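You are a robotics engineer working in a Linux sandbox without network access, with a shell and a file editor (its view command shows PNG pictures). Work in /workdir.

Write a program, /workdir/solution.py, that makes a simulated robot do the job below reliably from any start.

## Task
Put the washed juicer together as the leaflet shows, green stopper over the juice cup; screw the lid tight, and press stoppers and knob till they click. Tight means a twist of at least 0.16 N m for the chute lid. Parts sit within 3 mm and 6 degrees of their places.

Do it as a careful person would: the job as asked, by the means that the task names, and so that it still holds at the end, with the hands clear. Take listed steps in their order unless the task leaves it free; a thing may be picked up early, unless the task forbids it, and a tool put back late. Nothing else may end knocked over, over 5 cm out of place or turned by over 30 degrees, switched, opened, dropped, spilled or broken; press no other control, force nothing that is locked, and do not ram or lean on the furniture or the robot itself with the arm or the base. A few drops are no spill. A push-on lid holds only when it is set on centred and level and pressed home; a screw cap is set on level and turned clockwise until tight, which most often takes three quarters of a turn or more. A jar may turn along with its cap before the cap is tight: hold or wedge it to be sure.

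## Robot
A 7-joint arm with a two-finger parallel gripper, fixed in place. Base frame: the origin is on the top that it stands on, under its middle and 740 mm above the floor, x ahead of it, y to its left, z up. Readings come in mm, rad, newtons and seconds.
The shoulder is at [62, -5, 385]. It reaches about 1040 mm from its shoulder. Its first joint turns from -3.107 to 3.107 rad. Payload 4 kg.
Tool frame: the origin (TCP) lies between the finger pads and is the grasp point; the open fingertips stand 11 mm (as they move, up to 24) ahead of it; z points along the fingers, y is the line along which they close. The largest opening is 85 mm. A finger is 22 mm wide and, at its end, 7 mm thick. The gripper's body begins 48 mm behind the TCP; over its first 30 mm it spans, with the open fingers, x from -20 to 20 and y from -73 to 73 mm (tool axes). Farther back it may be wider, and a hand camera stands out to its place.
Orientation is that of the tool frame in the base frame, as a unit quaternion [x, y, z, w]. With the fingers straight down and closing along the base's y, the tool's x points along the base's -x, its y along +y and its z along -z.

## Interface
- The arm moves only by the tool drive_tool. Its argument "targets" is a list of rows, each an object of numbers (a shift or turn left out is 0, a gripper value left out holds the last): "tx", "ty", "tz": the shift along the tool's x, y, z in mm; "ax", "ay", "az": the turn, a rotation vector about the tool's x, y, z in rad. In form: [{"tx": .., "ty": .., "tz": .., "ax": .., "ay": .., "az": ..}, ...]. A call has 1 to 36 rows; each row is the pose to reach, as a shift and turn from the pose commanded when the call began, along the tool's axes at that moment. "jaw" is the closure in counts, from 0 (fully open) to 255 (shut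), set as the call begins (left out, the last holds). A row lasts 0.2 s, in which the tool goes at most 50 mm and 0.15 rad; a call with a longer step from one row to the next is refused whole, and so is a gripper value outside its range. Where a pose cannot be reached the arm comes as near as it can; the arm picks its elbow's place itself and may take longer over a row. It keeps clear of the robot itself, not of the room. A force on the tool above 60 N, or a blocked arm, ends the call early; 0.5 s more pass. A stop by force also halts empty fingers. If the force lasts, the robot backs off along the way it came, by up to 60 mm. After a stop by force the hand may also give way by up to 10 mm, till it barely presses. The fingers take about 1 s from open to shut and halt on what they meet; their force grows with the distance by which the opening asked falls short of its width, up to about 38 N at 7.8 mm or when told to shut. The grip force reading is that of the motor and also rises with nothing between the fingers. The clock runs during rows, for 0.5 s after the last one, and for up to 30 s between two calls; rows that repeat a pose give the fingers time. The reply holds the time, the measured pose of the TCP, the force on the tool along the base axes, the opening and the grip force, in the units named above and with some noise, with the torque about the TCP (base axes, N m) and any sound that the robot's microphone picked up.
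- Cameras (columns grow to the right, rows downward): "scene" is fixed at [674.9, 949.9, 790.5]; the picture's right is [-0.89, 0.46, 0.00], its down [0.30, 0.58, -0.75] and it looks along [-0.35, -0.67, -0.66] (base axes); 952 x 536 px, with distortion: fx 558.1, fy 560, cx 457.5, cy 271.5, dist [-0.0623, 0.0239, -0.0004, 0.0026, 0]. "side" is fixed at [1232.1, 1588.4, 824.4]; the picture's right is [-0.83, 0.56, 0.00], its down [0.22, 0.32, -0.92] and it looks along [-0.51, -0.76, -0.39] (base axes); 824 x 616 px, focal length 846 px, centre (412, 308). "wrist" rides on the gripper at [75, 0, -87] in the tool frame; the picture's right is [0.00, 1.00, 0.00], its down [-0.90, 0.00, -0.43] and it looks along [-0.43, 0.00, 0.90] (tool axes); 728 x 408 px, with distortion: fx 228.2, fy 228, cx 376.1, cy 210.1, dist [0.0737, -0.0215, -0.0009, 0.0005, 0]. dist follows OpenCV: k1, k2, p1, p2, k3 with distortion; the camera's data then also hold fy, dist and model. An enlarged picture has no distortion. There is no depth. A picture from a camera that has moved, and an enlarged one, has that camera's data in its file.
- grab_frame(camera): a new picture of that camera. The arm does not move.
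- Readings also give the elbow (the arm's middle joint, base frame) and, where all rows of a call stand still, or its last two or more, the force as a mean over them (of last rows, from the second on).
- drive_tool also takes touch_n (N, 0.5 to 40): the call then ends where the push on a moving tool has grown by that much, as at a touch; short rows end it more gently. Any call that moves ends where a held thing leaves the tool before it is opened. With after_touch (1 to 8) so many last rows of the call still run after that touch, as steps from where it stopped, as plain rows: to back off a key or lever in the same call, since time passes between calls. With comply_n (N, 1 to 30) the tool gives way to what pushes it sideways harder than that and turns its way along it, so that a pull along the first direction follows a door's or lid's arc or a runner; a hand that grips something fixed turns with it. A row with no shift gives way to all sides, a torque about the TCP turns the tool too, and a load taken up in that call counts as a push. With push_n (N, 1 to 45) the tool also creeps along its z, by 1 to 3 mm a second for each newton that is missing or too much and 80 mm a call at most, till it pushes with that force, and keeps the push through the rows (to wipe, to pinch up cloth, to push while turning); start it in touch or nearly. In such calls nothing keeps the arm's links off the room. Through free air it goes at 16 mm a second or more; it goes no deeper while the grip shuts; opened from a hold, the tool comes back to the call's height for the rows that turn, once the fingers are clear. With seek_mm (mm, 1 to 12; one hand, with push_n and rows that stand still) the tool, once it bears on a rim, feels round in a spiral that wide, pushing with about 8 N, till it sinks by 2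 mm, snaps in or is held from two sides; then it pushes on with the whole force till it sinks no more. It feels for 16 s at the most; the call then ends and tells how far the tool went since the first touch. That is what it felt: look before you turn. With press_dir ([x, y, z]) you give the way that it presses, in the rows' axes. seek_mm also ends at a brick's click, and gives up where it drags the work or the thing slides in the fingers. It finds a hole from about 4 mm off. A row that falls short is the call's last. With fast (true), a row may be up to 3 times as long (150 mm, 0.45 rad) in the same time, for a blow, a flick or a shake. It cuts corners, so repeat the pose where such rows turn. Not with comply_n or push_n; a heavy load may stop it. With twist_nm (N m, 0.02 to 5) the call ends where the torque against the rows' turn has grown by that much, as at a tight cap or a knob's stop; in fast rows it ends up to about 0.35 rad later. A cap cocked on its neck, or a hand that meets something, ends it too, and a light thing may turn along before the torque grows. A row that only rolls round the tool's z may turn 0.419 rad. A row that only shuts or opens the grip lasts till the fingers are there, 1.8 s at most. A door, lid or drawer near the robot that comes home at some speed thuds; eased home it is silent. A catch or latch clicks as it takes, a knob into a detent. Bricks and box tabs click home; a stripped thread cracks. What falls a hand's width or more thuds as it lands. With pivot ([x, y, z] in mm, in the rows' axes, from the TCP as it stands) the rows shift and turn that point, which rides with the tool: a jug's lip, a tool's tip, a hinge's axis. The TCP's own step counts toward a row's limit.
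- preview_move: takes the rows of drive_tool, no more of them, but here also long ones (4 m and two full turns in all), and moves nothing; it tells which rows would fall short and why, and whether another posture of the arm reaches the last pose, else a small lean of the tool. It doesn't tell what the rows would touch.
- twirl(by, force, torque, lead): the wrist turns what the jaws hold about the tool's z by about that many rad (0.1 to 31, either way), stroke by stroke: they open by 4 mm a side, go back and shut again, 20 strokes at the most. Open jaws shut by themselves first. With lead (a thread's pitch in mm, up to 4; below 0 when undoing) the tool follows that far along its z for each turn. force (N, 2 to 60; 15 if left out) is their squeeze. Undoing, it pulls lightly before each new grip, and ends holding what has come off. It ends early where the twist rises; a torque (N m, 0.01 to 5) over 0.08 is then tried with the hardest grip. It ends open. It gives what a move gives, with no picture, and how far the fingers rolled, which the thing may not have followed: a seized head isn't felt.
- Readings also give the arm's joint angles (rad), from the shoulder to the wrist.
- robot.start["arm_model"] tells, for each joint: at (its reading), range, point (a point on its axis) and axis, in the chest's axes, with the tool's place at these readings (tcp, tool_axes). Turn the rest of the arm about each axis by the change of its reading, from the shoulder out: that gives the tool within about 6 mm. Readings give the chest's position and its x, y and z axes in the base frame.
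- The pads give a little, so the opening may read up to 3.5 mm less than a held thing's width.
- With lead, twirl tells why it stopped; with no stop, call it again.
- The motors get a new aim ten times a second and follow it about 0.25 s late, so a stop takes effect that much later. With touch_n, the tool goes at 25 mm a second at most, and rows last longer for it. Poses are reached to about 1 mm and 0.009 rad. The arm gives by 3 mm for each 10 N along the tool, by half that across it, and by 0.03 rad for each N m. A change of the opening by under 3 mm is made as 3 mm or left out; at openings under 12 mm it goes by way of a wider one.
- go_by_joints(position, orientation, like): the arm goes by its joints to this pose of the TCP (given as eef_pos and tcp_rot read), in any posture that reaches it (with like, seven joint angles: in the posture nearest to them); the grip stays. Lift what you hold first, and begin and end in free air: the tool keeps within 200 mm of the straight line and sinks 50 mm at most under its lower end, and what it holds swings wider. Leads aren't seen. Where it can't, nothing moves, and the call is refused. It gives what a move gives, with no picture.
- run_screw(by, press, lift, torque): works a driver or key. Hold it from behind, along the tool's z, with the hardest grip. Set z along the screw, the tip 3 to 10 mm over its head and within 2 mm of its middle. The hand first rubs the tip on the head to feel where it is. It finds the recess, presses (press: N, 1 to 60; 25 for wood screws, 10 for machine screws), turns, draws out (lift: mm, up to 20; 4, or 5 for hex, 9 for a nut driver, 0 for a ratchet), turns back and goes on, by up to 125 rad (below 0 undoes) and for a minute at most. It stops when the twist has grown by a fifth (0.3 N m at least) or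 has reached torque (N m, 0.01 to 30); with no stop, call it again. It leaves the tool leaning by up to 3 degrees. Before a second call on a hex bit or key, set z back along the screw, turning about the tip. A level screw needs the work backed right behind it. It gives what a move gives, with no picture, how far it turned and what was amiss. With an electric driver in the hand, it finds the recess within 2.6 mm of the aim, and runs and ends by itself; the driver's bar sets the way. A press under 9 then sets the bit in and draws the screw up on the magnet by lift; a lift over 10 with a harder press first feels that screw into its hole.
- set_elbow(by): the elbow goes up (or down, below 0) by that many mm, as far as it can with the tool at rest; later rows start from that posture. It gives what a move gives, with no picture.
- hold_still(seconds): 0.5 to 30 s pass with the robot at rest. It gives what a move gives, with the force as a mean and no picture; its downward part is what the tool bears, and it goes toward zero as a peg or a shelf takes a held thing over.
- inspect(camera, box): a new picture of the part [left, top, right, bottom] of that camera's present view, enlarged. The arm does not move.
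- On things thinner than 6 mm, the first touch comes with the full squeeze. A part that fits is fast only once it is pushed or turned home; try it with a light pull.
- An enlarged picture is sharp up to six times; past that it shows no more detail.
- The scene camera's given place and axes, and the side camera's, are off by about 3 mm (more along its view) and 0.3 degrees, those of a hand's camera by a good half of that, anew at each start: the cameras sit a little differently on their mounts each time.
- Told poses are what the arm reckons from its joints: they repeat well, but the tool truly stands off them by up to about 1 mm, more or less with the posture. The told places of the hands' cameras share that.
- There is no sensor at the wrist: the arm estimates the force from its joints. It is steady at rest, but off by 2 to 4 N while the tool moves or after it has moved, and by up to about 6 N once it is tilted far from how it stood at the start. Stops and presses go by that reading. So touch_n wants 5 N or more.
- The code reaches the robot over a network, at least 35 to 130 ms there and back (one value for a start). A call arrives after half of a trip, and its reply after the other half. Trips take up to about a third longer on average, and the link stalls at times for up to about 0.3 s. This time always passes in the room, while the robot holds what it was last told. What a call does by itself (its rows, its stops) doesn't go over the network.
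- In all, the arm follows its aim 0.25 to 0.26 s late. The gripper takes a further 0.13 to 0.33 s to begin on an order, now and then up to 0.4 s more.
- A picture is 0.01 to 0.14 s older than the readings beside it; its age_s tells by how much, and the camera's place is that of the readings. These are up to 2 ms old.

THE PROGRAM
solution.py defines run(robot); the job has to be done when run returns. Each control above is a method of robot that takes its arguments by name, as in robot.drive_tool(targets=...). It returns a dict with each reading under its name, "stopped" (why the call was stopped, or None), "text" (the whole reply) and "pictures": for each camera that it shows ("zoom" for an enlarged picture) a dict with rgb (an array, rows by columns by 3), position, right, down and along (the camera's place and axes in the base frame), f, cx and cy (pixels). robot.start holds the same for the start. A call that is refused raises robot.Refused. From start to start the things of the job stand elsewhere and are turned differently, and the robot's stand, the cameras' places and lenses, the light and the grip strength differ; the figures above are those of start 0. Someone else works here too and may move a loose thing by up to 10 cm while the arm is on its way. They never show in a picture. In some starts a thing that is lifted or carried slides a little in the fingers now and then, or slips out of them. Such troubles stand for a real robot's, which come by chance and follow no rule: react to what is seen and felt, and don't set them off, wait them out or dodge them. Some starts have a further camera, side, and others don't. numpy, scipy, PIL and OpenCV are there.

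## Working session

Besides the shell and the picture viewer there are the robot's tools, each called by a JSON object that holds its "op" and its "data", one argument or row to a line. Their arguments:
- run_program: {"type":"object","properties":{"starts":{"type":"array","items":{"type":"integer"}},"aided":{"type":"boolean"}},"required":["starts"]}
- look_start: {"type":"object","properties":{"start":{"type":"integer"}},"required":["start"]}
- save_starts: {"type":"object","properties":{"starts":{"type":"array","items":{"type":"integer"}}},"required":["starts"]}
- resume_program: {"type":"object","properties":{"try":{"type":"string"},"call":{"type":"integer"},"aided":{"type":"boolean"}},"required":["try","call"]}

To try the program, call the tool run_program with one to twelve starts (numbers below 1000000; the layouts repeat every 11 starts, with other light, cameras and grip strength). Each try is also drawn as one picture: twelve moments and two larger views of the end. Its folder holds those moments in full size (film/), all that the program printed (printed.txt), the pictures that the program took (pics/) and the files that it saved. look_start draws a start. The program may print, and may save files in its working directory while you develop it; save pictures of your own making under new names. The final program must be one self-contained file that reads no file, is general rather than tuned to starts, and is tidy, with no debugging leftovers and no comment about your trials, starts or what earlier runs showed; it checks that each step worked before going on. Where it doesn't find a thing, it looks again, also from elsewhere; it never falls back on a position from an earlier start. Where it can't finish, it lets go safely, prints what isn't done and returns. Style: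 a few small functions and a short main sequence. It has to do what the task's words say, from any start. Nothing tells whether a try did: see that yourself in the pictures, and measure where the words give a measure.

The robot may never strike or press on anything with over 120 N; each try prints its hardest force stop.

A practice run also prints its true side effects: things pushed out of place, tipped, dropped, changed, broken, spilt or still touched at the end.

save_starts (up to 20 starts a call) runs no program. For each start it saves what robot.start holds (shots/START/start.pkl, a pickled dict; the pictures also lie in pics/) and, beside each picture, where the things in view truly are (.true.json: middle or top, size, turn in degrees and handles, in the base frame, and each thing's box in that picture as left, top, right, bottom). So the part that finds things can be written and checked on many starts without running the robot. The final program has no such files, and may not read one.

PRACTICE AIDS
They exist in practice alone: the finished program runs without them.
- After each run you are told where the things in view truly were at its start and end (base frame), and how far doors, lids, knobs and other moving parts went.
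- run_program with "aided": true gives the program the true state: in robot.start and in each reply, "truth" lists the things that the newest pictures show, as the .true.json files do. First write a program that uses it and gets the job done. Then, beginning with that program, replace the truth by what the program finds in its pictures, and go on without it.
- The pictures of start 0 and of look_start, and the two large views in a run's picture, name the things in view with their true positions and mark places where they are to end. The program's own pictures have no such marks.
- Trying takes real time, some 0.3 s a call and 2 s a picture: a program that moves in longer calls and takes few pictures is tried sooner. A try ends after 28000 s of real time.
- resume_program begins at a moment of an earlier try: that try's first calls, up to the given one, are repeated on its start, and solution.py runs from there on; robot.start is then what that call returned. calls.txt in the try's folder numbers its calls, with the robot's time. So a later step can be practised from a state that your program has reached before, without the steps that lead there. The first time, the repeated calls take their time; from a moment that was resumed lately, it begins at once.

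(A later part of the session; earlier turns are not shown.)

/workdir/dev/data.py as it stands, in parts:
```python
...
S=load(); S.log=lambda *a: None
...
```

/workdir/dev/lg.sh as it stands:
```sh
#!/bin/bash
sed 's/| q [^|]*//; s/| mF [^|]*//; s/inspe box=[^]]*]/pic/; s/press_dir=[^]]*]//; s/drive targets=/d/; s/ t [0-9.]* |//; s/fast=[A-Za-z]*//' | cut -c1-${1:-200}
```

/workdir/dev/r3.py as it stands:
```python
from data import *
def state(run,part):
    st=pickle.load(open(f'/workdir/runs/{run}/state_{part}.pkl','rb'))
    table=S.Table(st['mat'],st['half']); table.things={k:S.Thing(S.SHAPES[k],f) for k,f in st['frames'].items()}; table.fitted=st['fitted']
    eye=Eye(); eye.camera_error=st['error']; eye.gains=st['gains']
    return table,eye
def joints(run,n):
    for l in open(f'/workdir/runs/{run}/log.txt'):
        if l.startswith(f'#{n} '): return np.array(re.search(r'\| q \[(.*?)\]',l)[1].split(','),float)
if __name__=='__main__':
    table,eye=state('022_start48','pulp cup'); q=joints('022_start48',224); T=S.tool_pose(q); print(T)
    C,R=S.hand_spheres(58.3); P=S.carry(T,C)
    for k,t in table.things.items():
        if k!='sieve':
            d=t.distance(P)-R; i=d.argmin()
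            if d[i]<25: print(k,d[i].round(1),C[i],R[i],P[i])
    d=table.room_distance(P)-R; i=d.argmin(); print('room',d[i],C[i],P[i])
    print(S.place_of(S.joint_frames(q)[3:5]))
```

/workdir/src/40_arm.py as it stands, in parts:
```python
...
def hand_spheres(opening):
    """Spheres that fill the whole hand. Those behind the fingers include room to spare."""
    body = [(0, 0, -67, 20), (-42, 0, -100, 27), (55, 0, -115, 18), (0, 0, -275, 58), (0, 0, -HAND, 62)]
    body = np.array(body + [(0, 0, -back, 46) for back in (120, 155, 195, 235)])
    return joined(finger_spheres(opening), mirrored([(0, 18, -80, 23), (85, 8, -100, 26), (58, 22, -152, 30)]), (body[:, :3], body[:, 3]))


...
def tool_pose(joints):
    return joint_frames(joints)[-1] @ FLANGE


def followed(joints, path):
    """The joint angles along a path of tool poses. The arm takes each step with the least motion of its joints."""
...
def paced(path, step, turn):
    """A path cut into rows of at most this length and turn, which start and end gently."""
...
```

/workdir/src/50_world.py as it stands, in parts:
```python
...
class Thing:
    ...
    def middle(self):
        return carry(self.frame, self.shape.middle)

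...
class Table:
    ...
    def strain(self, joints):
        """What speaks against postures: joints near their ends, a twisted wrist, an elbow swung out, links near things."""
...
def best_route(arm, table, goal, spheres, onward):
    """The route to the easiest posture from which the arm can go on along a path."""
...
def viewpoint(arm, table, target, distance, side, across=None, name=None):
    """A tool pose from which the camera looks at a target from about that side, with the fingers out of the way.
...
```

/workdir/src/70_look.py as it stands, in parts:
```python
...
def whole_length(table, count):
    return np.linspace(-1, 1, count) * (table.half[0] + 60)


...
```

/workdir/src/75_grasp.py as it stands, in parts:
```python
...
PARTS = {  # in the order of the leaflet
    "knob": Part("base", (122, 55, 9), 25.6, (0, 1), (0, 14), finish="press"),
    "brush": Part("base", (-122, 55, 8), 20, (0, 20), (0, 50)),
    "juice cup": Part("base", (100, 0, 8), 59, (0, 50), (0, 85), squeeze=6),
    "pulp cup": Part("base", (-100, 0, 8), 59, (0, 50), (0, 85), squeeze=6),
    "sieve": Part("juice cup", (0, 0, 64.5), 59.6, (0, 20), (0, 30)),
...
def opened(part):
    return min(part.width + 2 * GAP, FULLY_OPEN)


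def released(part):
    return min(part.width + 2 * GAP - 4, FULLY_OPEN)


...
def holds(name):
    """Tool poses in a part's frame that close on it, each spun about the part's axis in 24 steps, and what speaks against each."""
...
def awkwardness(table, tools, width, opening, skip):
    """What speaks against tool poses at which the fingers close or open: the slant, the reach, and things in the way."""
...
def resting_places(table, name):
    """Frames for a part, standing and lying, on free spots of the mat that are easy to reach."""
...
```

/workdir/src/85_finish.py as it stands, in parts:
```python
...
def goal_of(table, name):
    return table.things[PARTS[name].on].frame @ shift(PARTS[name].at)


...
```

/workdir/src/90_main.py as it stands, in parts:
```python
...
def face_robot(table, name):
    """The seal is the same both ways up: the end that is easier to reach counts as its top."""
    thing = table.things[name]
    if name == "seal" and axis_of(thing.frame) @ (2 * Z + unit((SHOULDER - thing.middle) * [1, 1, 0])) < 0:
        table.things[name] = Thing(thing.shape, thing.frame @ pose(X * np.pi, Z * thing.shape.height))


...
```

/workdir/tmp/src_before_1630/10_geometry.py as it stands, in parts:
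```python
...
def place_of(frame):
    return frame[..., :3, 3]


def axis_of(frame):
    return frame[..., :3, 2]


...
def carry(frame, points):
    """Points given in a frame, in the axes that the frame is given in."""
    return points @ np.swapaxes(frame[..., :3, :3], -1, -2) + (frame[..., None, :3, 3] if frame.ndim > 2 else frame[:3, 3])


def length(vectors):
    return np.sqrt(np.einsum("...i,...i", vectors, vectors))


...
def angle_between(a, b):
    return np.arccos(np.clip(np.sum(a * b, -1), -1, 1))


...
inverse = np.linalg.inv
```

```bash
cd /workdir; sed -n '852,900p' runs/023_start58/log.txt | dev/lg.sh 190; echo; sed -n '62,74p;578,592p;624,637p' runs/023_start59/log.txt | sed 's/| F [^q]*| q/q/' | cut -c1-200
```

```text
===== wiper
#657 d6  p [390.2, 13.1, 205.3] | F [0.1, 1.6, -0.6] | T [-0.12, -0.06, 0.05] | w 33.6 | gf 0.0 | 
#658 pic  TRUE [427.0, -53.0, 45.0] tilt 0 yaw 90.0
#659 d13  p [427.1, -104.7, 215.9] | F [-1.7, 2.3, 0.6] | T [-0.42, -0.12, -0.36] | w 33.6 | gf 0.1 | 
#660 pic  TRUE [427.0, -53.0, 45.0] tilt 0 yaw 90.0
study wiper [0.66] [426.87 -51.85  45.  ] [0. 0. 1.]
plan wiper [(5.5, True)]
#661 d9  jaw=189 p [427.0, -8.5, 151.4] | F [-0.1, -0.1, 0.2] | T [0.05, 0.04, 0.06] | w 21.6 | gf 0.0 | 
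#662 pic  TRUE [427.0, -53.0, 45.0] tilt 0 yaw 90.0
doubtful [] []
#663 pic  TRUE [427.0, -53.0, 45.0] tilt 0 yaw 90.0
before wiper 0.71 0.71 [0. 0. 0.] [426.87 -51.85  45.  ] [0. 0. 1.]
#664 d2 touch_n=10 p [426.3, -9.6, 151.6] | F [-0.6, -0.1, -0.2] | T [0.04, 0.01, 0.02] | w 21.6 | gf 0.1 | 
#665 d2 touch_n=10 p [427.5, -9.0, 151.5] | F [-1.2, 0.4, -0.6] | T [-0.03, -0.16, -0.1] | w 21.6 | gf 0.1 | 
#666 d2 touch_n=10 p [426.9, -9.9, 151.5] | F [-0.3, 0.8, -2.0] | T [-0.1, -0.04, -0.08] | w 21.6 | gf 0.2 | 
#667 d4 touch_n=9 p [426.9, -9.6, 92.0] | F [-0.2, 0.5, 2.0] | T [-0.08, 0.01, 0.0] | w 21.6 | gf 0.1 | 
#668 d2 touch_n=10 p [426.8, -9.1, 91.3] | F [0.3, 0.3, 0.7] | T [0.13, 0.1, 0.05] | w 21.6 | gf 0.1 | 
#669 d1 jaw=254 p [427.1, -9.4, 91.1] | F [0.4, 0.9, 0.7] | T [0.01, 0.17, 0.05] | w 0.0 | gf 32.9 | 
TROUBLE wiper: the fingers closed to 0.0 mm
#670 d1 jaw=201 p [427.1, -9.4, 91.1] | F [0.5, 0.9, 0.8] | T [0.01, 0.18, 0.04] | w 18.0 | gf 0.2 | 
#671 d4 p [427.1, -8.6, 152.0] | F [0.3, -0.1, -1.3] | T [0.15, 0.2, -0.07] | w 18.0 | gf 0.1 | 
#672 d8  p [406.6, 4.2, 211.9] | F [-0.9, -0.5, -0.8] | T [0.14, -0.07, 0.14] | w 18.0 | gf 0.0 | 
#673 pic  TRUE [358.0, -93.0, 45.0] tilt 0 yaw 91.0
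#674 d13  p [406.7, -109.0, 213.4] | F [-1.3, 0.5, 0.3] | T [0.0, -0.02, -0.14] | w 18.0 | gf 0.0 | 
#675 pic  TRUE [358.0, -93.0, 45.0] tilt 0 yaw 91.0
study wiper [0.04] [435.33 -55.1   45.25] [ 0.01 -0.01  1.  ]
#676 d6  p [336.0, -106.7, 400.6] | F [1.3, 0.6, 0.0] | T [0.1, 0.21, -0.02] | w 18.0 | gf 0.0 | 
#677 pic  TRUE [358.0, -93.0, 45.0] tilt 0 yaw 91.0
#678 d5  p [487.1, -4.6, 399.0] | F [0.4, 0.6, -0.3] | T [0.06, 0.07, 0.03] | w 18.0 | gf 0.1 | 
#679 pic  TRUE [358.0, -93.0, 45.0] tilt 0 yaw 91.0
#680 d5  p [335.6, 94.9, 399.9] | F [0.7, -0.3, -0.9] | T [0.12, 0.12, 0.0] | w 18.0 | gf 0.0 | 
#681 pic  TRUE [358.0, -93.0, 45.0] tilt 0 yaw 91.0
#682 d5  p [486.7, 198.0, 398.7] | F [1.4, 0.1, 0.0] | T [-0.04, 0.27, -0.05] | w 18.0 | gf 0.0 | 
#683 pic  TRUE [358.0, -93.0, 45.0] tilt 0 yaw 91.0
#684 d7  p [382.5, 34.1, 168.8] | F [2.7, 1.7, -1.2] | T [-0.07, 0.24, -0.14] | w 18.0 | gf 0.0 | 
#685 pic  TRUE [358.0, -93.0, 45.0] tilt 0 yaw 91.0
#686 d10  p [405.2, -141.0, 210.0] | F [-0.6, 1.9, 0.1] | T [-0.12, 0.14, -0.08] | w 18.0 | gf 0.1 | 
#687 pic  TRUE [358.0, -93.0, 45.0] tilt 0 yaw 91.0
study wiper [0.7] [357.23 -92.42  45.  ] [0. 0. 1.]
plan wiper [(5.5, True)]
#688 d5  jaw=189 p [386.7, -121.3, 151.3] | F [-0.4, 0.6, -0.7] | T [0.1, -0.04, -0.02] | w 22.0 | gf 0.0 | 
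#689 pic  TRUE [358.0, -93.0, 45.0] tilt 0 yaw 91.0
doubtful [] []
#690 pic  TRUE [358.0, -93.0, 45.0] tilt 0 yaw 91.0
before wiper 0.6 0.64 [ 0. -1.  0.] [357.23 -92.42  45.  ] [0. 0. 1.]
#691 d2 touch_n=10 p [387.5, -123.3, 151.4] | F [-0.2, 0.9, -0.4] | T [-0.04, -0.03, -0.1] | w 22.0 | gf 0.2 | 
#692 d2 touch_n=10 p [387.5, -123.3, 151.3] | F [-0.3, 1.3, -1.0] | T [-0.13, 0.01, -0.13] | w 22.0 | gf 0.2 | 
#693 d4 touch_n=9 p [387.0, -122.4, 91.7] | F [-0.7, 0.8, 1.2] | T [-0.02, 0.07, -0.02] | w 22.0 | gf 0.0 | 
#694 d2 touch_n=10 p [387.4, -122.8, 91.2] | F [-0.7, 1.3, -0.7] | T [-0.06, -0.01, 0.04] | w 22.0 | gf 0.0 | 

#38 drive targets=10 fast=True t 89.6 | p [175.9, -236.0, 402.4] q [-1.58, -0.136, -0.122, 2.033, -0.302, 1.232, 2.361] | 
#39 inspe box=[233, 90, 495, 236]  TRUE [448.0, -164.0, 22.0] tilt 0 yaw 6.0
#40 drive targets=5 fast=True t 91.5 | p [322.8, -291.0, 396.8] q [-1.201, 0.407, -0.274, 1.45, -0.141, 1.534, 1.724] | 
#41 inspe box=[253, 87, 514, 233]  TRUE [448.0, -164.0, 22.0] tilt 0 yaw 6.0
#42 drive targets=2 fast=True t 92.9 | p [322.5, -290.9, 397.0] q [-1.203, 0.405, -0.274, 1.452, -0.141, 1.532, 1.726] | 
#43 go_by_joints REFUSED it found no way there; nothing moved
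TROUBLE knob: go_by_joints was refused: it found no way there; nothing moved
#44 drive targets=1 jaw=137 t 93.7 | p [322.5, -290.9, 396.9] q [-1.203, 0.405, -0.274, 1.452, -0.141, 1.532, 1.726] | 
#45 drive targets=4 t 95.1 | p [318.4, -311.0, 453.6] q [-1.211, 0.415, -0.262, 1.251, -0.141, 1.724, 1.717] | 
#46 drive targets=13 fast=True t 98.6 | p [44.1, -409.1, 405.8] q [-1.307, 0.106, 0.398, 1.777, -0.129, 1.066, -0.297] | 
#47 drive targets=3 fast=True t 99.8 | p [5.4, -403.9, 403.0] q [-1.323, 0.066, 0.457, 1.845, -0.105, 0.981, -0.548] | 
#48 inspe box=[257, 89, 519, 235]  TRUE [448.0, -164.0, 22.0] tilt 0 yaw 6.0
#49 drive targets=5 fast=True t 101.8 | p [181.1, -434.8, 401.8] q [-0.948, 0.428, 0.291, 1.372, 0.136, 1.454, -1.133] | 
#427 drive targets=1 jaw=200 t 836.3 | p [331.6, -325.9, 39.3] q [-0.405, 1.045, 0.648, 2.34, -2.416, 0.733, -0.918] | 
#428 inspe box=[291, 214, 459, 309]  TRUE [344.0, -338.0, 24.0] tilt 90 yaw 39.0 true-believed in tool [-1.02  1.78 -2.2 ] tilt 90.4
held seal correction [-0.59 -0.29  0.12]
#429 drive targets=3 fast=False t 837.7 | p [331.3, -326.0, 89.8] q [-0.41, 0.862, 0.653, 2.36, -2.281, 0.595, -0.976] | 
#430 set_e by=200 t 839.4 | p [332.3, -325.9, 89.6] q [-0.642, 0.782, 0.318, 2.347, -2.628, 0.422, -0.571] | out of reach, approached as far as the arm can row 1 | 
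#431 drive targets=5 fast=False t 841.2 | p [332.3, -326.3, 171.2] q [-0.782, 0.501, 0.126, 2.316, -2.464, 0.099, -0.686] | 
#432 go_by_joints REFUSED it found no way there; nothing moved
#433 drive targets=3 fast=False t 842.5 | p [332.5, -325.3, 220.9] q [-1.068, 0.374, -0.241, 2.26, -2.454, -0.147, -0.682] | 
#434 drive targets=7 fast=False t 844.5 | p [331.7, -325.5, 70.4] q [-0.627, 0.841, 0.337, 2.33, -2.611, 0.45, -0.611] | 
#435 drive targets=2 touch_n=10 t 846.2 | p [332.1, -324.9, 48.4] q [-0.609, 0.918, 0.353, 2.321, -2.646, 0.513, -0.607] | 
#436 drive targets=5 touch_n=7 t 847.9 | p [332.2, -324.5, 39.5] q [-0.606, 0.948, 0.356, 2.318, -2.649, 0.541, -0.602] | stopped in row 5 TOUCH | 
down off [-0.01  0.5   0.08]
TROUBLE seal: go_by_joints was refused: it found no way there; nothing moved
#437 drive targets=5 touch_n=7 t 849.1 | p [332.3, -324.7, 39.4] q [-0.606, 0.948, 0.358, 2.316, -2.648, 0.541, -0.604] | stopped in row 3 TOUCH | 
#438 drive targets=1 jaw=155 t 850.3 | p [332.3, -324.6, 39.4] q [-0.606, 0.949, 0.358, 2.316, -2.648, 0.541, -0.604] | 
held seal correction [-0.43 -0.26  0.13]
#466 drive targets=3 fast=False t 916.2 | p [330.3, -323.6, 90.7] q [-0.461, 0.824, 0.567, 2.353, -2.325, 0.513, -0.925] | 
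#467 set_e by=200 t 917.8 | p [330.4, -324.0, 91.1] q [-0.635, 0.771, 0.325, 2.344, -2.597, 0.396, -0.609] | out of reach, approached as far as the arm can row 1 | 
#468 drive targets=5 fast=False t 919.5 | p [330.4, -323.5, 171.5] q [-0.794, 0.496, 0.103, 2.311, -2.435, 0.068, -0.726] | 
#469 go_by_joints REFUSED it found no way there; nothing moved
#470 drive targets=3 fast=False t 920.7 | p [330.9, -323.0, 220.9] q [-1.052, 0.37, -0.229, 2.253, -2.543, -0.168, -0.606] | 
#471 drive targets=7 fast=False t 922.7 | p [330.0, -323.7, 69.3] q [-0.592, 0.853, 0.375, 2.34, -2.597, 0.475, -0.641] | 
#472 drive targets=2 touch_n=10 t 924.4 | p [330.6, -324.2, 47.6] q [-0.583, 0.93, 0.387, 2.33, -2.62, 0.541, -0.627] | 
#473 drive targets=2 touch_n=10 t 925.4 | p [329.9, -322.7, 46.4] q [-0.579, 0.934, 0.389, 2.334, -2.623, 0.548, -0.627] | 
#474 drive targets=2 touch_n=10 t 926.3 | p [331.6, -323.4, 47.6] q [-0.576, 0.929, 0.387, 2.33, -2.628, 0.538, -0.634] | 
#475 drive targets=4 touch_n=7 t 927.8 | p [330.6, -322.9, 40.6] q [-0.597, 0.946, 0.368, 2.323, -2.641, 0.545, -0.613] | stopped in row 4 TOUCH | 
down off [0.   0.48 0.31]
TROUBLE seal: go_by_joints was refused: it found no way there; nothing moved
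#476 drive targets=5 touch_n=7 t 929.0 | p [331.0, -323.2, 40.6] q [-0.595, 0.948, 0.37, 2.323, -2.639, 0.546, -0.616] | stopped in row 3 TOUCH | 
```

```bash
cd /workdir; sed -n '378,470p' runs/023_start63/log.txt | grep -E "pic|slid|held|TROUB|plan|jaw|down" | dev/lg.sh 190
```

```text
#264 d12  jaw=159 p [544.5, 516.0, 162.6] | F [-2.0, -0.1, -0.7] | T [-0.05, -0.33, 0.06] | w 31.9 | gf 0.0 | 
#265 d5  jaw=159 p [546.6, 518.7, 100.0] | F [-0.2, -0.5, 0.9] | T [0.22, -0.01, 0.05] | w 31.9 | gf 0.1 | 
#270 d1 jaw=224 p [545.9, 520.6, 41.3] | F [-0.5, -1.1, 1.2] | T [0.15, -0.12, -0.05] | w 17.1 | gf 20.6 | 
held yellow stopper correction [-0.67 -1.3   0.01]
slid? -1.2 0.32
down off [ 0.64 -0.61  0.77]
TROUBLE yellow stopper: it slid in the fingers
#282 d1 jaw=171 p [547.0, 519.3, 42.0] | F [-0.5, -0.7, 0.9] | T [0.05, -0.19, -0.03] | w 28.0 | gf 0.0 | 
plan yellow stopper [(11.3, True)]
#292 d8  jaw=159 p [546.0, 521.2, 100.2] | F [-0.9, 0.3, 1.1] | T [-0.05, -0.13, 0.09] | w 32.5 | gf 0.0 | 
#298 d1 jaw=224 p [547.2, 518.4, 40.0] | F [-1.0, -0.8, 0.6] | T [0.15, -0.05, 0.06] | w 16.8 | gf 32.9 | 
held yellow stopper correction [ 0.37 -1.3   0.06]
slid? 1.1 0.72
down off [0.05 1.07 2.8 ]
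TROUBLE yellow stopper: it slid in the fingers
#310 d1 jaw=171 p [546.8, 519.1, 38.4] | F [-1.2, 0.0, 0.2] | T [0.04, -0.09, 0.01] | w 27.7 | gf 0.2 | 
plan yellow stopper [(10.2, True)]
#320 d6  jaw=159 p [547.8, 515.1, 100.6] | F [-1.7, 0.1, -0.5] | T [-0.03, -0.2, 0.04] | w 31.6 | gf 0.0 | 
#328 d1 jaw=224 p [547.6, 517.4, 40.1] | F [-0.6, 0.5, 1.0] | T [-0.13, -0.1, 0.08] | w 17.1 | gf 32.6 | 
held yellow stopper correction [-0.37 -1.15  0.01]
```

```bash
cd /workdir; grep -nE "^(found knob|study|plan|before|doubtful \['|route|=====)" runs/023_start59/log.txt | head -30 | cut -c1-150; sed -n '52,66p' runs/023_start59/log.txt | sed 's/| F [^q]*| q/q/' | cut -c1-200; sed -n '70,92p' runs/023_start59/log.txt | sed 's/| F [^q]*| q/q/' | cut -c1-160
```

```text
48:found knob [ 501.41 -223.28   21.45] [0. 0. 1.]
50:===== knob
55:study knob [0.66] [ 502.55 -226.15   19.61] [-0.01 -0.    1.  ]
56:plan knob [(6.3, True)]
60:doubtful ['knob'] ['knob']
101:study knob [0.62] [ 447.99 -165.12   19.19] [0.   0.01 1.  ]
102:plan knob [(6.6, True)]
107:before knob 0.52 0.52 [0. 0. 0.] [ 447.99 -165.12   19.19] [0.   0.01 1.  ]
133:study knob [0.52] [399.51  50.55  30.45] [0. 0. 1.]
150:===== brush
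155:study brush [0.55] [731.3  104.59  60.  ] [0. 0. 1.]
156:plan brush [(4.7, True)]
161:before brush 0.39 0.39 [0. 0. 0.] [731.3  104.59  60.  ] [0. 0. 1.]
186:study brush [0.49] [ 227.17 -121.53   68.  ] [-0.  0.  1.]
189:===== juice cup
194:study juice cup [0.81] [574.66  72.96  53.98] [ 0.   -0.01  1.  ]
195:plan juice cup [(1.8, True)]
200:before juice cup 0.68 0.71 [0. 1. 0.] [574.66  72.96  53.98] [ 0.   -0.01  1.  ]
226:study juice cup [0.48] [422.87  -4.49  61.66] [-0.01 -0.01  1.  ]
229:===== pulp cup
234:study pulp cup [0.75] [ 217.55 -511.19   53.37] [-0.01 -0.    1.  ]
235:plan pulp cup [(2.4, True)]
240:before pulp cup 0.73 0.78 [0. 1. 0.] [ 217.55 -511.19   53.37] [-0.01 -0.    1.  ]
265:study pulp cup [0.8] [ 281.19 -145.95   61.27] [-0.    0.01  1.  ]
268:===== sieve
275:study sieve [0.73] [727.74 223.1   23.21] [0.58 0.71 0.41]
276:plan sieve [(13.0, True)]
282:before sieve 0.7 0.7 [0. 0. 0.] [727.74 223.1   23.21] [0.58 0.71 0.41]
309:study sieve [0.73] [424.28  -4.33  97.57] [ 0.01 -0.    1.  ]
312:===== drum
#31 inspe box=[316, 126, 437, 194]  TRUE [503.0, -225.0, 22.0] tilt 0 yaw 11.0
#32 drive targets=14 fast=True t 77.5 | p [480.1, -246.0, 156.5] q [-0.888, 0.782, -0.201, 1.682, -0.328, 0.768, -0.99] | 
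#33 inspe box=[315, 126, 437, 194]  TRUE [503.0, -225.0, 22.0] tilt 0 yaw 11.0
study knob [0.66] [ 502.55 -226.15   19.61] [-0.01 -0.    1.  ]
plan knob [(6.3, True)]
#34 drive targets=14 fast=True jaw=136 t 84.3 | p [502.4, -226.1, 98.3] q [-0.824, 0.941, -0.576, 1.674, 0.712, 0.738, 0.588] | 
#35 inspe box=[44, 0, 675, 353]  TRUE [481.0, -201.0, 22.0] tilt 0 yaw 8.0
#36 inspe box=[314, 171, 436, 239]  TRUE [456.0, -172.0, 22.0] tilt 3 yaw 5.0
doubtful ['knob'] ['knob']
#37 set_e by=200 t 86.8 | p [502.3, -226.5, 98.4] q [-0.583, 0.852, -0.171, 1.684, 0.227, 0.613, 0.977] | out of reach, approached as far as the arm can row 1 | 
#38 drive targets=10 fast=True t 89.6 | p [175.9, -236.0, 402.4] q [-1.58, -0.136, -0.122, 2.033, -0.302, 1.232, 2.361] | 
#39 inspe box=[233, 90, 495, 236]  TRUE [448.0, -164.0, 22.0] tilt 0 yaw 6.0
#40 drive targets=5 fast=True t 91.5 | p [322.8, -291.0, 396.8] q [-1.201, 0.407, -0.274, 1.45, -0.141, 1.534, 1.724] | 
#41 inspe box=[253, 87, 514, 233]  TRUE [448.0, -164.0, 22.0] tilt 0 yaw 6.0
#42 drive targets=2 fast=True t 92.9 | p [322.5, -290.9, 397.0] q [-1.203, 0.405, -0.274, 1.452, -0.141, 1.532, 1.726] | 
#45 drive targets=4 t 95.1 | p [318.4, -311.0, 453.6] q [-1.211, 0.415, -0.262, 1.251, -0.141, 1.724, 1.717] | 
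#46 drive targets=13 fast=True t 98.6 | p [44.1, -409.1, 405.8] q [-1.307, 0.106, 0.398, 1.777, -0.129, 1.066, -0.297] | 
#47 drive targets=3 fast=True t 99.8 | p [5.4, -403.9, 403.0] q [-1.323, 0.066, 0.457, 1.845, -0.105, 0.981, -0.548] | 
#48 inspe box=[257, 89, 519, 235]  TRUE [448.0, -164.0, 22.0] tilt 0 yaw 6.0
#49 drive targets=5 fast=True t 101.8 | p [181.1, -434.8, 401.8] q [-0.948, 0.428, 0.291, 1.372, 0.136, 1.454, -1.133] | 
#50 inspe box=[240, 90, 499, 236]  TRUE [448.0, -164.0, 22.0] tilt 0 yaw 6.0
#51 drive targets=5 fast=True t 103.7 | p [139.8, -297.0, 407.4] q [-0.984, -0.122, 0.279, 1.981, 0.056, 1.11, -1.134] | 
#52 inspe box=[255, 89, 518, 236]  TRUE [448.0, -164.0, 22.0] tilt 0 yaw 6.0
#53 drive targets=5 fast=True t 105.8 | p [326.0, -290.7, 402.5] q [-0.679, 0.361, 0.031, 1.459, 0.161, 1.529, -1.649] | 
#54 inspe box=[240, 90, 500, 235]  TRUE [448.0, -164.0, 22.0] tilt 0 yaw 6.0
#55 drive targets=5 fast=True t 108.4 | p [294.2, -115.3, 402.9] q [-0.236, -0.148, -0.068, 2.04, 0.264, 1.213, -2.302] | 
#56 inspe box=[256, 89, 518, 235]  TRUE [448.0, -164.0, 22.0] tilt 0 yaw 6.0
#57 drive targets=5 fast=True t 110.5 | p [470.1, -145.0, 403.3] q [-0.318, 0.501, -0.044, 1.236, 0.089, 1.658, -2.056] | 
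#58 inspe box=[241, 88, 500, 234]  TRUE [448.0, -164.0, 22.0] tilt 0 yaw 6.0
#59 drive targets=5 fast=True t 112.6 | p [504.8, -7.3, 407.3] q [0.059, 0.468, -0.045, 1.272, 0.169, 1.592, -2.471] | 
#60 inspe box=[246, 88, 511, 236]  TRUE [448.0, -164.0, 22.0] tilt 0 yaw 6.0
#61 drive targets=3 fast=True t 114.1 | p [575.8, -12.4, 407.8] q [-0.084, 0.646, -0.094, 0.956, 0.026, 1.703, -2.335] | 
#62 inspe box=[243, 90, 503, 236]  TRUE [448.0, -164.0, 22.0] tilt 0 yaw 6.0
#63 drive targets=13 fast=True t 117.7 | p [545.5, 114.6, 403.3] q [-0.227, 0.415, -0.75, 1.485, 0.421, 1.182, -0.11] | 
#64 drive targets=3 fast=True t 118.8 | p [536.6, 127.4, 402.2] q [-0.288, 0.396, -0.862, 1.562, 0.476, 1.115, 0.14] | 
#65 inspe box=[234, 89, 496, 236]  TRUE [448.0, -164.0, 22.0] tilt 0 yaw 6.0
#66 drive targets=5 fast=True t 120.8 | p [684.6, 70.0, 397.0] q [-0.33, 0.878, -0.848, 0.791, 0.305, 1.511, 0.522] | 
#67 inspe box=[253, 88, 513, 234]  TRUE [448.0, -164.0, 22.0] tilt 0 yaw 6.0
```

```bash
cd /workdir; grep -c "go_by" runs/02[123]_start*/log.txt; sed -n '672,730p' runs/023_start59/log.txt | sed 's/| F [^q]*| q/q/' | cut -c1-150 | grep -v inspe; grep -n "^plan seal" runs/023_start59/log.txt
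```

```text
runs/021_start33/log.txt:16
runs/021_start34/log.txt:10
runs/021_start42/log.txt:14
runs/021_start43/log.txt:18
runs/022_start13/log.txt:45
runs/022_start45/log.txt:25
runs/022_start47/log.txt:26
runs/022_start48/log.txt:40
runs/022_start51/log.txt:17
runs/022_start53/log.txt:47
runs/023_start58/log.txt:7
runs/023_start59/log.txt:26
runs/023_start60/log.txt:0
runs/023_start61/log.txt:4
runs/023_start63/log.txt:3
#506 drive targets=3 fast=False t 997.0 | p [330.5, -322.9, 221.4] q [-1.038, 0.367, -0.215, 2.26, -2.531, -0.157, -0.62] | 
#507 drive targets=7 fast=False t 999.1 | p [329.3, -323.0, 68.4] q [-0.607, 0.857, 0.358, 2.349, -2.637, 0.49, -0.595] | 
#508 drive targets=2 touch_n=10 t 1000.7 | p [330.4, -324.1, 47.1] q [-0.613, 0.925, 0.358, 2.328, -2.639, 0.534, -0.592] | 
#509 drive targets=2 touch_n=10 t 1001.7 | p [330.1, -323.1, 47.1] q [-0.595, 0.93, 0.368, 2.339, -2.662, 0.552, -0.59] | 
#510 drive targets=4 touch_n=7 t 1003.1 | p [330.9, -324.9, 39.7] q [-0.595, 0.955, 0.37, 2.33, -2.669, 0.567, -0.592] | stopped in row 4 TOUCH | 
down off [ 0.98 -1.34 -0.22]
TROUBLE seal: go_by_joints was refused: it found no way there; nothing moved
#511 drive targets=5 touch_n=7 t 1004.3 | p [330.5, -323.8, 39.7] q [-0.59, 0.958, 0.375, 2.335, -2.674, 0.579, -0.59] | stopped in row 3 TOUCH | 
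#512 drive targets=1 jaw=155 t 1005.5 | p [330.6, -323.9, 39.8] q [-0.602, 0.953, 0.367, 2.328, -2.655, 0.565, -0.593] | 
#513 drive targets=4 t 1006.9 | p [315.9, -306.0, 94.8] q [-0.595, 0.766, 0.38, 2.423, -2.592, 0.475, -0.606] | 
#514 drive targets=6 fast=True t 1008.9 | p [319.5, -316.6, 157.4] q [-1.021, 0.534, -0.042, 2.321, -2.047, 0.129, -0.524] | 
#516 drive targets=8 fast=True t 1011.7 | p [308.1, -340.1, 155.7] q [-1.079, 0.654, 0.197, 1.997, -0.838, 0.696, -0.431] | 
#518 drive targets=8 fast=True t 1014.2 | p [362.3, -359.3, 157.6] q [-0.794, 0.916, 0.18, 1.33, -0.157, 1.278, -0.164] | 
study seal [0.56] [ 342.13 -338.85   20.76] [ 0.64 -0.77  0.02]
plan seal [(inf, True), (25.0, False), (56.6, False), (37.0, False), (36.7, False), (37.7, False)]
#520 drive targets=13 fast=True jaw=143 t 1040.0 | p [336.9, -313.5, 167.8] q [-0.616, 0.525, 0.344, 2.382, -2.302, 0.279, -0.77] | 
#521 drive targets=3 fast=True jaw=143 t 1041.1 | p [317.8, -309.5, 96.1] q [-0.518, 0.796, 0.492, 2.433, -2.512, 0.552, -0.703] | 
doubtful [] []
before seal 0.43 0.45 [ 1. -1.  0.] [ 342.13 -338.85   20.76] [-0.64  0.77 -0.02]
#524 drive targets=2 touch_n=10 t 1042.8 | p [319.3, -310.1, 97.3] q [-0.522, 0.782, 0.478, 2.417, -2.494, 0.513, -0.721] | 
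#525 drive targets=2 touch_n=10 t 1043.7 | p [318.5, -310.4, 97.5] q [-0.538, 0.775, 0.468, 2.412, -2.477, 0.497, -0.73] | 
#526 drive targets=4 touch_n=9 t 1046.7 | p [332.7, -328.4, 40.8] q [-0.534, 0.972, 0.466, 2.321, -2.541, 0.602, -0.73] | 
#527 drive targets=2 touch_n=10 t 1047.7 | p [334.0, -328.8, 42.1] q [-0.517, 0.972, 0.475, 2.321, -2.557, 0.597, -0.728] | 
#528 drive targets=2 touch_n=10 t 1048.7 | p [333.4, -327.9, 41.8] q [-0.522, 0.976, 0.475, 2.328, -2.557, 0.613, -0.724] | 
#529 drive targets=1 jaw=200 t 1050.4 | p [333.4, -327.9, 42.1] q [-0.522, 0.976, 0.475, 2.328, -2.557, 0.614, -0.724] | 
held seal correction [-1.05 -0.    0.25]
#531 drive targets=3 fast=False t 1051.8 | p [332.2, -328.0, 92.2] q [-0.56, 0.792, 0.433, 2.346, -2.475, 0.456, -0.742] | 
#532 drive targets=32 fast=False t 1059.5 | p [364.7, -331.1, 64.7] q [-0.51, 1.517, -0.243, 0.887, -2.307, -1.857, 0.36] | 
#533 drive targets=2 touch_n=10 t 1061.2 | p [363.8, -331.5, 41.7] q [-0.506, 1.569, -0.239, 0.838, -2.304, -1.852, 0.365] | 
#534 drive targets=4 touch_n=7 t 1062.6 | p [364.5, -331.7, 35.9] q [-0.503, 1.599, -0.234, 0.792, -2.304, -1.874, 0.377] | 
down off [ 0.55 -0.32 -1.29]
#535 drive targets=1 jaw=155 t 1064.2 | p [364.5, -331.7, 35.7] q [-0.503, 1.6, -0.234, 0.791, -2.304, -1.874, 0.377] | 
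#536 drive targets=4 t 1065.5 | p [417.2, -316.9, 56.2] q [-0.424, 1.663, -0.239, 0.51, -2.299, -2.037, 0.501] | 
#537 drive targets=3 fast=True t 1067.4 | p [417.9, -317.2, 168.3] q [-0.415, 1.408, -0.148, 0.735, -2.388, -2.047, 0.525] | 
#538 go_by t 1070.3 | p [589.8, -540.8, 215.4] q [-0.48, 1.26, -0.169, 0.941, -1.663, -1.295, 0.658] | 
#539 go_by t 1073.4 | p [791.7, -502.2, 263.0] q [-0.517, 1.101, -0.103, 1.155, -0.995, -0.517, 0.815] | 
#540 go_by t 1076.3 | p [718.3, -346.1, 164.1] q [-0.574, 0.946, -0.072, 1.372, -0.29, 0.248, 0.969] | 
#541 go_by t 1079.3 | p [376.1, -333.8, 169.1] q [-0.609, 0.78, 0.0, 1.597, 0.367, 1.011, 1.143] | 
#542 drive targets=2 fast=True t 1080.3 | p [377.5, -334.0, 153.4] q [-0.607, 0.817, 0.002, 1.587, 0.368, 1.0, 1.136] | 
#544 drive targets=13 fast=True t 1084.0 | p [320.5, -328.6, 165.2] q [-0.948, 0.646, 0.298, 1.958, -0.787, 0.78, -0.248] | 
#545 drive targets=3 fast=True t 1085.2 | p [311.6, -339.5, 154.2] q [-0.988, 0.672, 0.321, 1.991, -0.915, 0.761, -0.365] | 
study seal [0.52] [ 345.28 -338.55   19.72] [ 0.01 -0.    1.  ]
plan seal [(6.5, True)]
#547 drive targets=13 fast=True jaw=143 t 1096.3 | p [345.5, -338.8, 102.0] q [-0.826, 0.77, 0.059, 1.866, -0.066, 0.515, 0.761] | 
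doubtful [] []
before seal 0.49 0.49 [0. 0. 0.] [ 345.28 -338.55   19.72] [ 0.01 -0.    1.  ]
#550 drive targets=2 touch_n=10 t 1098.3 | p [346.8, -338.6, 103.3] q [-0.826, 0.768, 0.059, 1.864, -0.065, 0.518, 0.764] | 
#551 drive targets=2 touch_n=10 t 1099.2 | p [345.5, -338.6, 102.1] q [-0.827, 0.77, 0.059, 1.868, -0.068, 0.515, 0.761] | 
#552 drive targets=4 touch_n=9 t 1102.2 | p [346.2, -338.7, 42.3] q [-0.836, 0.904, 0.044, 1.862, -0.07, 0.384, 0.77] | 
501:plan seal [(inf, True), (56.3, False), (36.8, False), (36.4, False), (36.9, False)]
533:plan seal [(inf, True), (36.4, False), (36.9, False), (56.4, False), (37.5, False)]
566:plan seal [(inf, True), (20.5, False), (56.4, False), (37.0, False), (36.4, False), (37.6, False)]
602:plan seal [(inf, True), (19.5, False), (56.2, False), (36.7, False), (36.3, False), (37.4, False)]
648:plan seal [(inf, True), (19.5, False), (56.2, False), (36.7, False), (36.3, False), (37.4, False)]
689:plan seal [(inf, True), (25.0, False), (56.6, False), (37.0, False), (36.7, False), (37.7, False)]
722:plan seal [(6.5, True)]
```

```bash
cd /workdir/dev; export OMP_NUM_THREADS=1 OPENBLAS_NUM_THREADS=1; cat > s2.py <<'E'
from r3 import *
run='023_start59'
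table,eye=state(run,'survey'); old=S.carry(S.inverse(table.mat),table.things.pop('knob').middle)[0]
class A: pass
arm=A(); arm.joints=joints(run,40); arm.tool=S.tool_pose(arm.joints); arm.opening=39.6
st=S.whole_length(table,11); st=st[abs(st-old)<210]; print(st,S.carry(S.inverse(table.mat),S.place_of(arm.tool)))
along,across,_=table.mat[:3,:3].T
for x in st:
  for index in (0,1):
    g=S.viewpoint(arm,table,S.carry(table.mat,np.array([x,-10,30])),480,S.Z+across*.2*(-1)**index,across)
    path,ac=S.best_route(arm,table,g,S.hand_spheres(40),g[None])
    print(x,index,S.place_of(g),ac[0],ac[-1],table.strain(S.followed(arm.joints,S.paced(path,35,.12)))[2:].max())
E
timeout 200 python3 s2.py; cat ../runs/023_start59/calls.txt | sed -n '40,46p' | cut -c1-400
```

```text
[-204.49 -102.24    0.    102.24  204.49] [-175.53  -84.43  395.63]
-204.48975657401024 0 [ 175.63 -234.11  402.72] [-1.2   0.41 -0.27  1.45 -0.14  1.53  1.72] [-1.42 -0.15 -0.    2.04 -0.28  1.22  2.32] 0.17097528149201868
40 91.5 s drive_tool
41 91.6 s inspect
42 92.9 s drive_tool
43 93.7 s drive_tool
44 95.1 s drive_tool
45 98.6 s drive_tool
46 99.8 s drive_toolTraceback (most recent call last):
  File "/workdir/dev/s2.py", line 12, in <module>
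    print(x,index,S.place_of(g),ac[0],ac[-1],table.strain(S.followed(arm.joints,S.paced(path,35,.12)))[2:].max())
                                             ~~~~~~~~~~~~~~~~~~~~~~~~~~~~~~~~~~~~~~~~~~~~~~~~~~~~~~~~~~~~~~~~~^^
    return umr_maximum(a, axis, None, out, keepdims, initial, where)
ValueError: zero-size array to reduction operation maximum which has no identity
```

```bash
cd /workdir/dev; export OMP_NUM_THREADS=1 OPENBLAS_NUM_THREADS=1; sed -i 's/\[2:\].max())/[2:].max(initial=0))/' s2.py; timeout 200 python3 s2.py
```

```text
[-204.49 -102.24    0.    102.24  204.49] [-175.53  -84.43  395.63]
-204.48975657401024 0 [ 175.63 -234.11  402.72] [-1.2   0.41 -0.27  1.45 -0.14  1.53  1.72] [-1.42 -0.15 -0.    2.04 -0.28  1.22  2.32] 0.17097528149201868
-204.48975657401024 1 [ 278.46 -336.94  402.72] [-1.2   0.41 -0.27  1.45 -0.14  1.53  1.72] [-1.09  0.4  -0.    1.39 -0.12  1.58  1.86] 0.0
-102.24487828700512 0 [ 285.55 -227.    407.54] [-1.2   0.41 -0.27  1.45 -0.14  1.53  1.72] [-1.01  0.07  0.    1.81 -0.24  1.32  1.86] 0.10487558470319558
-102.24487828700512 1 [ 322.92 -291.72  397.31] [-1.2   0.41 -0.27  1.45 -0.14  1.53  1.72] [-1.02  0.39  0.    1.46 -0.23  1.55  1.82] 0.0
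0.0 0 [320.2  -89.5  402.72] [-1.2   0.41 -0.27  1.45 -0.14  1.53  1.72] [-0.46 -0.24 -0.    2.11 -0.13  1.04  1.32] inf
0.0 1 [ 395.21 -219.41  397.31] [-1.2   0.41 -0.27  1.45 -0.14  1.53  1.72] [-0.8   0.36  0.    1.5  -0.29  1.48  1.61] 0.2090804119838232
102.24487828700524 0 [365.41 -45.01 397.31] [-1.2   0.41 -0.27  1.45 -0.14  1.53  1.72] [-0.32 -0.19 -0.    2.12 -0.21  0.92  1.23] inf
102.24487828700524 1 [ 467.5  -147.1   397.31] [-1.2   0.41 -0.27  1.45 -0.14  1.53  1.72] [-0.57  0.38  0.    1.47 -0.32  1.43  1.4 ] 0.24131951071721774
204.48975657401036 0 [437.69  27.3  397.31] [-1.2   0.41 -0.27  1.45 -0.14  1.53  1.72] [ 0.02 -0.04 -0.    1.99 -0.08  0.85  0.83] 0.16892884598144597
204.48975657401036 1 [539.78 -74.79 397.31] [-1.2   0.41 -0.27  1.45 -0.14  1.53  1.72] [-0.37  0.46  0.    1.35 -0.35  1.4   1.2 ] 0.2641678633275583
```

```bash
cd /workdir/dev; export OMP_NUM_THREADS=1 OPENBLAS_NUM_THREADS=1; grep -nE "^(study seal|plan seal|before seal)" ../runs/023_start59/log.txt | cut -c1-140; cat > s3.py <<'E'
from r3 import *
import time
table,eye=state('023_start59','green stopper'); name='seal'; S.face_robot(table,name)
t=table.things[name]; print(t.middle,S.axis_of(t.frame), S.carry(S.inverse(table.mat),t.middle))
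for k,o in table.things.items():
    d=S.length(o.middle[:2]-t.middle[:2])
    if d<200: print(k,o.middle,round(d))
p=S.PARTS[name]; tools,cost=S.holds(name)
lean=np.degrees(S.angle_between(S.axis_of(tools[:,0]),-S.Z)).round()
pk=S.awkwardness(table,t.frame@tools,p.width,S.opened(p),name).min(1)
pl=S.awkwardness(table,S.goal_of(table,name)@tools,p.width,S.released(p),name).min(1)
rests=list(S.resting_places(table,name)); print(S.place_of(np.array(rests)))
st=[S.awkwardness(table,r@tools,p.width,S.released(p),name).min(1) for r in rests[::3]]
for l in np.unique(lean): m=lean==l; print(l,m.sum(),np.array([cost[m].min(),pk[m].min(),pl[m].min(),*[s[m].min() for s in st],(cost+pk+st[0])[m].min(),(cost+pk+st[1])[m].min()]))
E
timeout 280 python3 s3.py
```

```text
500:study seal [0.54] [ 656.03 -118.66   10.02] [-0.7   0.72  0.  ]
501:plan seal [(inf, True), (56.3, False), (36.8, False), (36.4, False), (36.9, False)]
506:before seal 0.47 0.47 [0. 0. 0.] [ 656.03 -118.66   10.02] [-0.7   0.72  0.  ]
532:study seal [0.49] [587.5   56.86  21.33] [ 1.   0.1 -0. ]
533:plan seal [(inf, True), (36.4, False), (36.9, False), (56.4, False), (37.5, False)]
538:before seal 0.52 0.52 [0. 0. 0.] [587.5   56.86  21.33] [-1.  -0.1  0. ]
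565:study seal [0.48] [ 343.18 -338.4    21.38] [ 0.63 -0.78 -0.02]
566:plan seal [(inf, True), (20.5, False), (56.4, False), (37.0, False), (36.4, False), (37.6, False)]
572:before seal 0.44 0.46 [ 0. -1.  0.] [ 343.18 -338.4    21.38] [-0.63  0.78  0.02]
601:study seal [0.6] [ 341.22 -336.32   22.79] [ 0.63 -0.77 -0.  ]
602:plan seal [(inf, True), (19.5, False), (56.2, False), (36.7, False), (36.3, False), (37.4, False)]
614:before seal 0.49 0.49 [0. 0. 0.] [ 341.22 -336.32   22.79] [-0.63  0.77  0.  ]
647:study seal [0.59] [ 340.75 -336.6    22.9 ] [-0.63  0.78  0.  ]
648:plan seal [(inf, True), (19.5, False), (56.2, False), (36.7, False), (36.3, False), (37.4, False)]
660:before seal 0.49 0.49 [0. 0. 0.] [ 340.75 -336.6    22.9 ] [-0.63  0.78  0.  ]
688:study seal [0.56] [ 342.13 -338.85   20.76] [ 0.64 -0.77  0.02]
689:plan seal [(inf, True), (25.0, False), (56.6, False), (37.0, False), (36.7, False), (37.7, False)]
695:before seal 0.43 0.45 [ 1. -1.  0.] [ 342.13 -338.85   20.76] [-0.64  0.77 -0.02]
721:study seal [0.52] [ 345.28 -338.55   19.72] [ 0.01 -0.    1.  ]
722:plan seal [(6.5, True)]
727:before seal 0.49 0.49 [0. 0. 0.] [ 345.28 -338.55   19.72] [ 0.01 -0.    1.  ]
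754:study seal [0.56] [352.08 -74.59 136.05] [0.01 0.03 1.  ]
[ 656.86 -117.94   10.36] [-0.71  0.71  0.  ] [ 184.81 -195.49   10.36]
pusher [655.79   7.98  59.  ] 126
auger [598.28 -46.33  48.  ] 93
seal [ 656.86 -117.94   10.36] 0
stand [ 536.98 -116.87   17.  ] 120
[[ 343.89 -336.78   12.  ]
 [ 350.34 -344.42   23.7 ]
 [ 337.45 -329.13   23.7 ]
 [ 587.79   55.7    12.  ]
 [ 597.73   56.75   23.7 ]
 [ 577.84   54.65   23.7 ]]
0.0 39 [2.12  inf 1.1  0.39 0.39  inf  inf]
11.0 78 [2.29  inf 2.97 0.5  0.5   inf  inf]
22.0 39 [2.46  inf  inf 1.1  0.84  inf  inf]
23.0 39 [2.46  inf  inf 0.69 0.77  inf  inf]
34.0 80 [2.65  inf  inf 0.77 0.87  inf  inf]
45.0 82 [2.9   inf  inf 1.08 1.55  inf  inf]
56.0 80 [ 3.13  3.1    inf  2.28   inf 15.54   inf]
67.0 41 [3.33 2.64  inf 3.45  inf  inf  inf]
68.0 41 [3.33 4.57  inf  inf  inf  inf  inf]
79.0 82 [3.52 0.65  inf  inf  inf  inf  inf]
90.0 70 [3.72 0.63  inf  inf  inf  inf  inf]
101.0 84 [3.83 0.73  inf  inf  inf  inf  inf]
112.0 45 [3.96 3.46  inf  inf  inf  inf  inf]
113.0 45 [3.96 5.29  inf  inf  inf  inf  inf]
124.0 88 [4.07  inf  inf  inf  inf  inf  inf]
135.0 102 [4.15  inf  inf  inf  inf  inf  inf]
146.0 100 [4.2 inf inf inf inf inf inf]
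157.0 50 [4.24  inf  inf  inf  inf  inf  inf]
158.0 50 [4.24  inf  inf  inf  inf  inf  inf]
169.0 100 [4.38  inf  inf  inf  inf  inf  inf]
```

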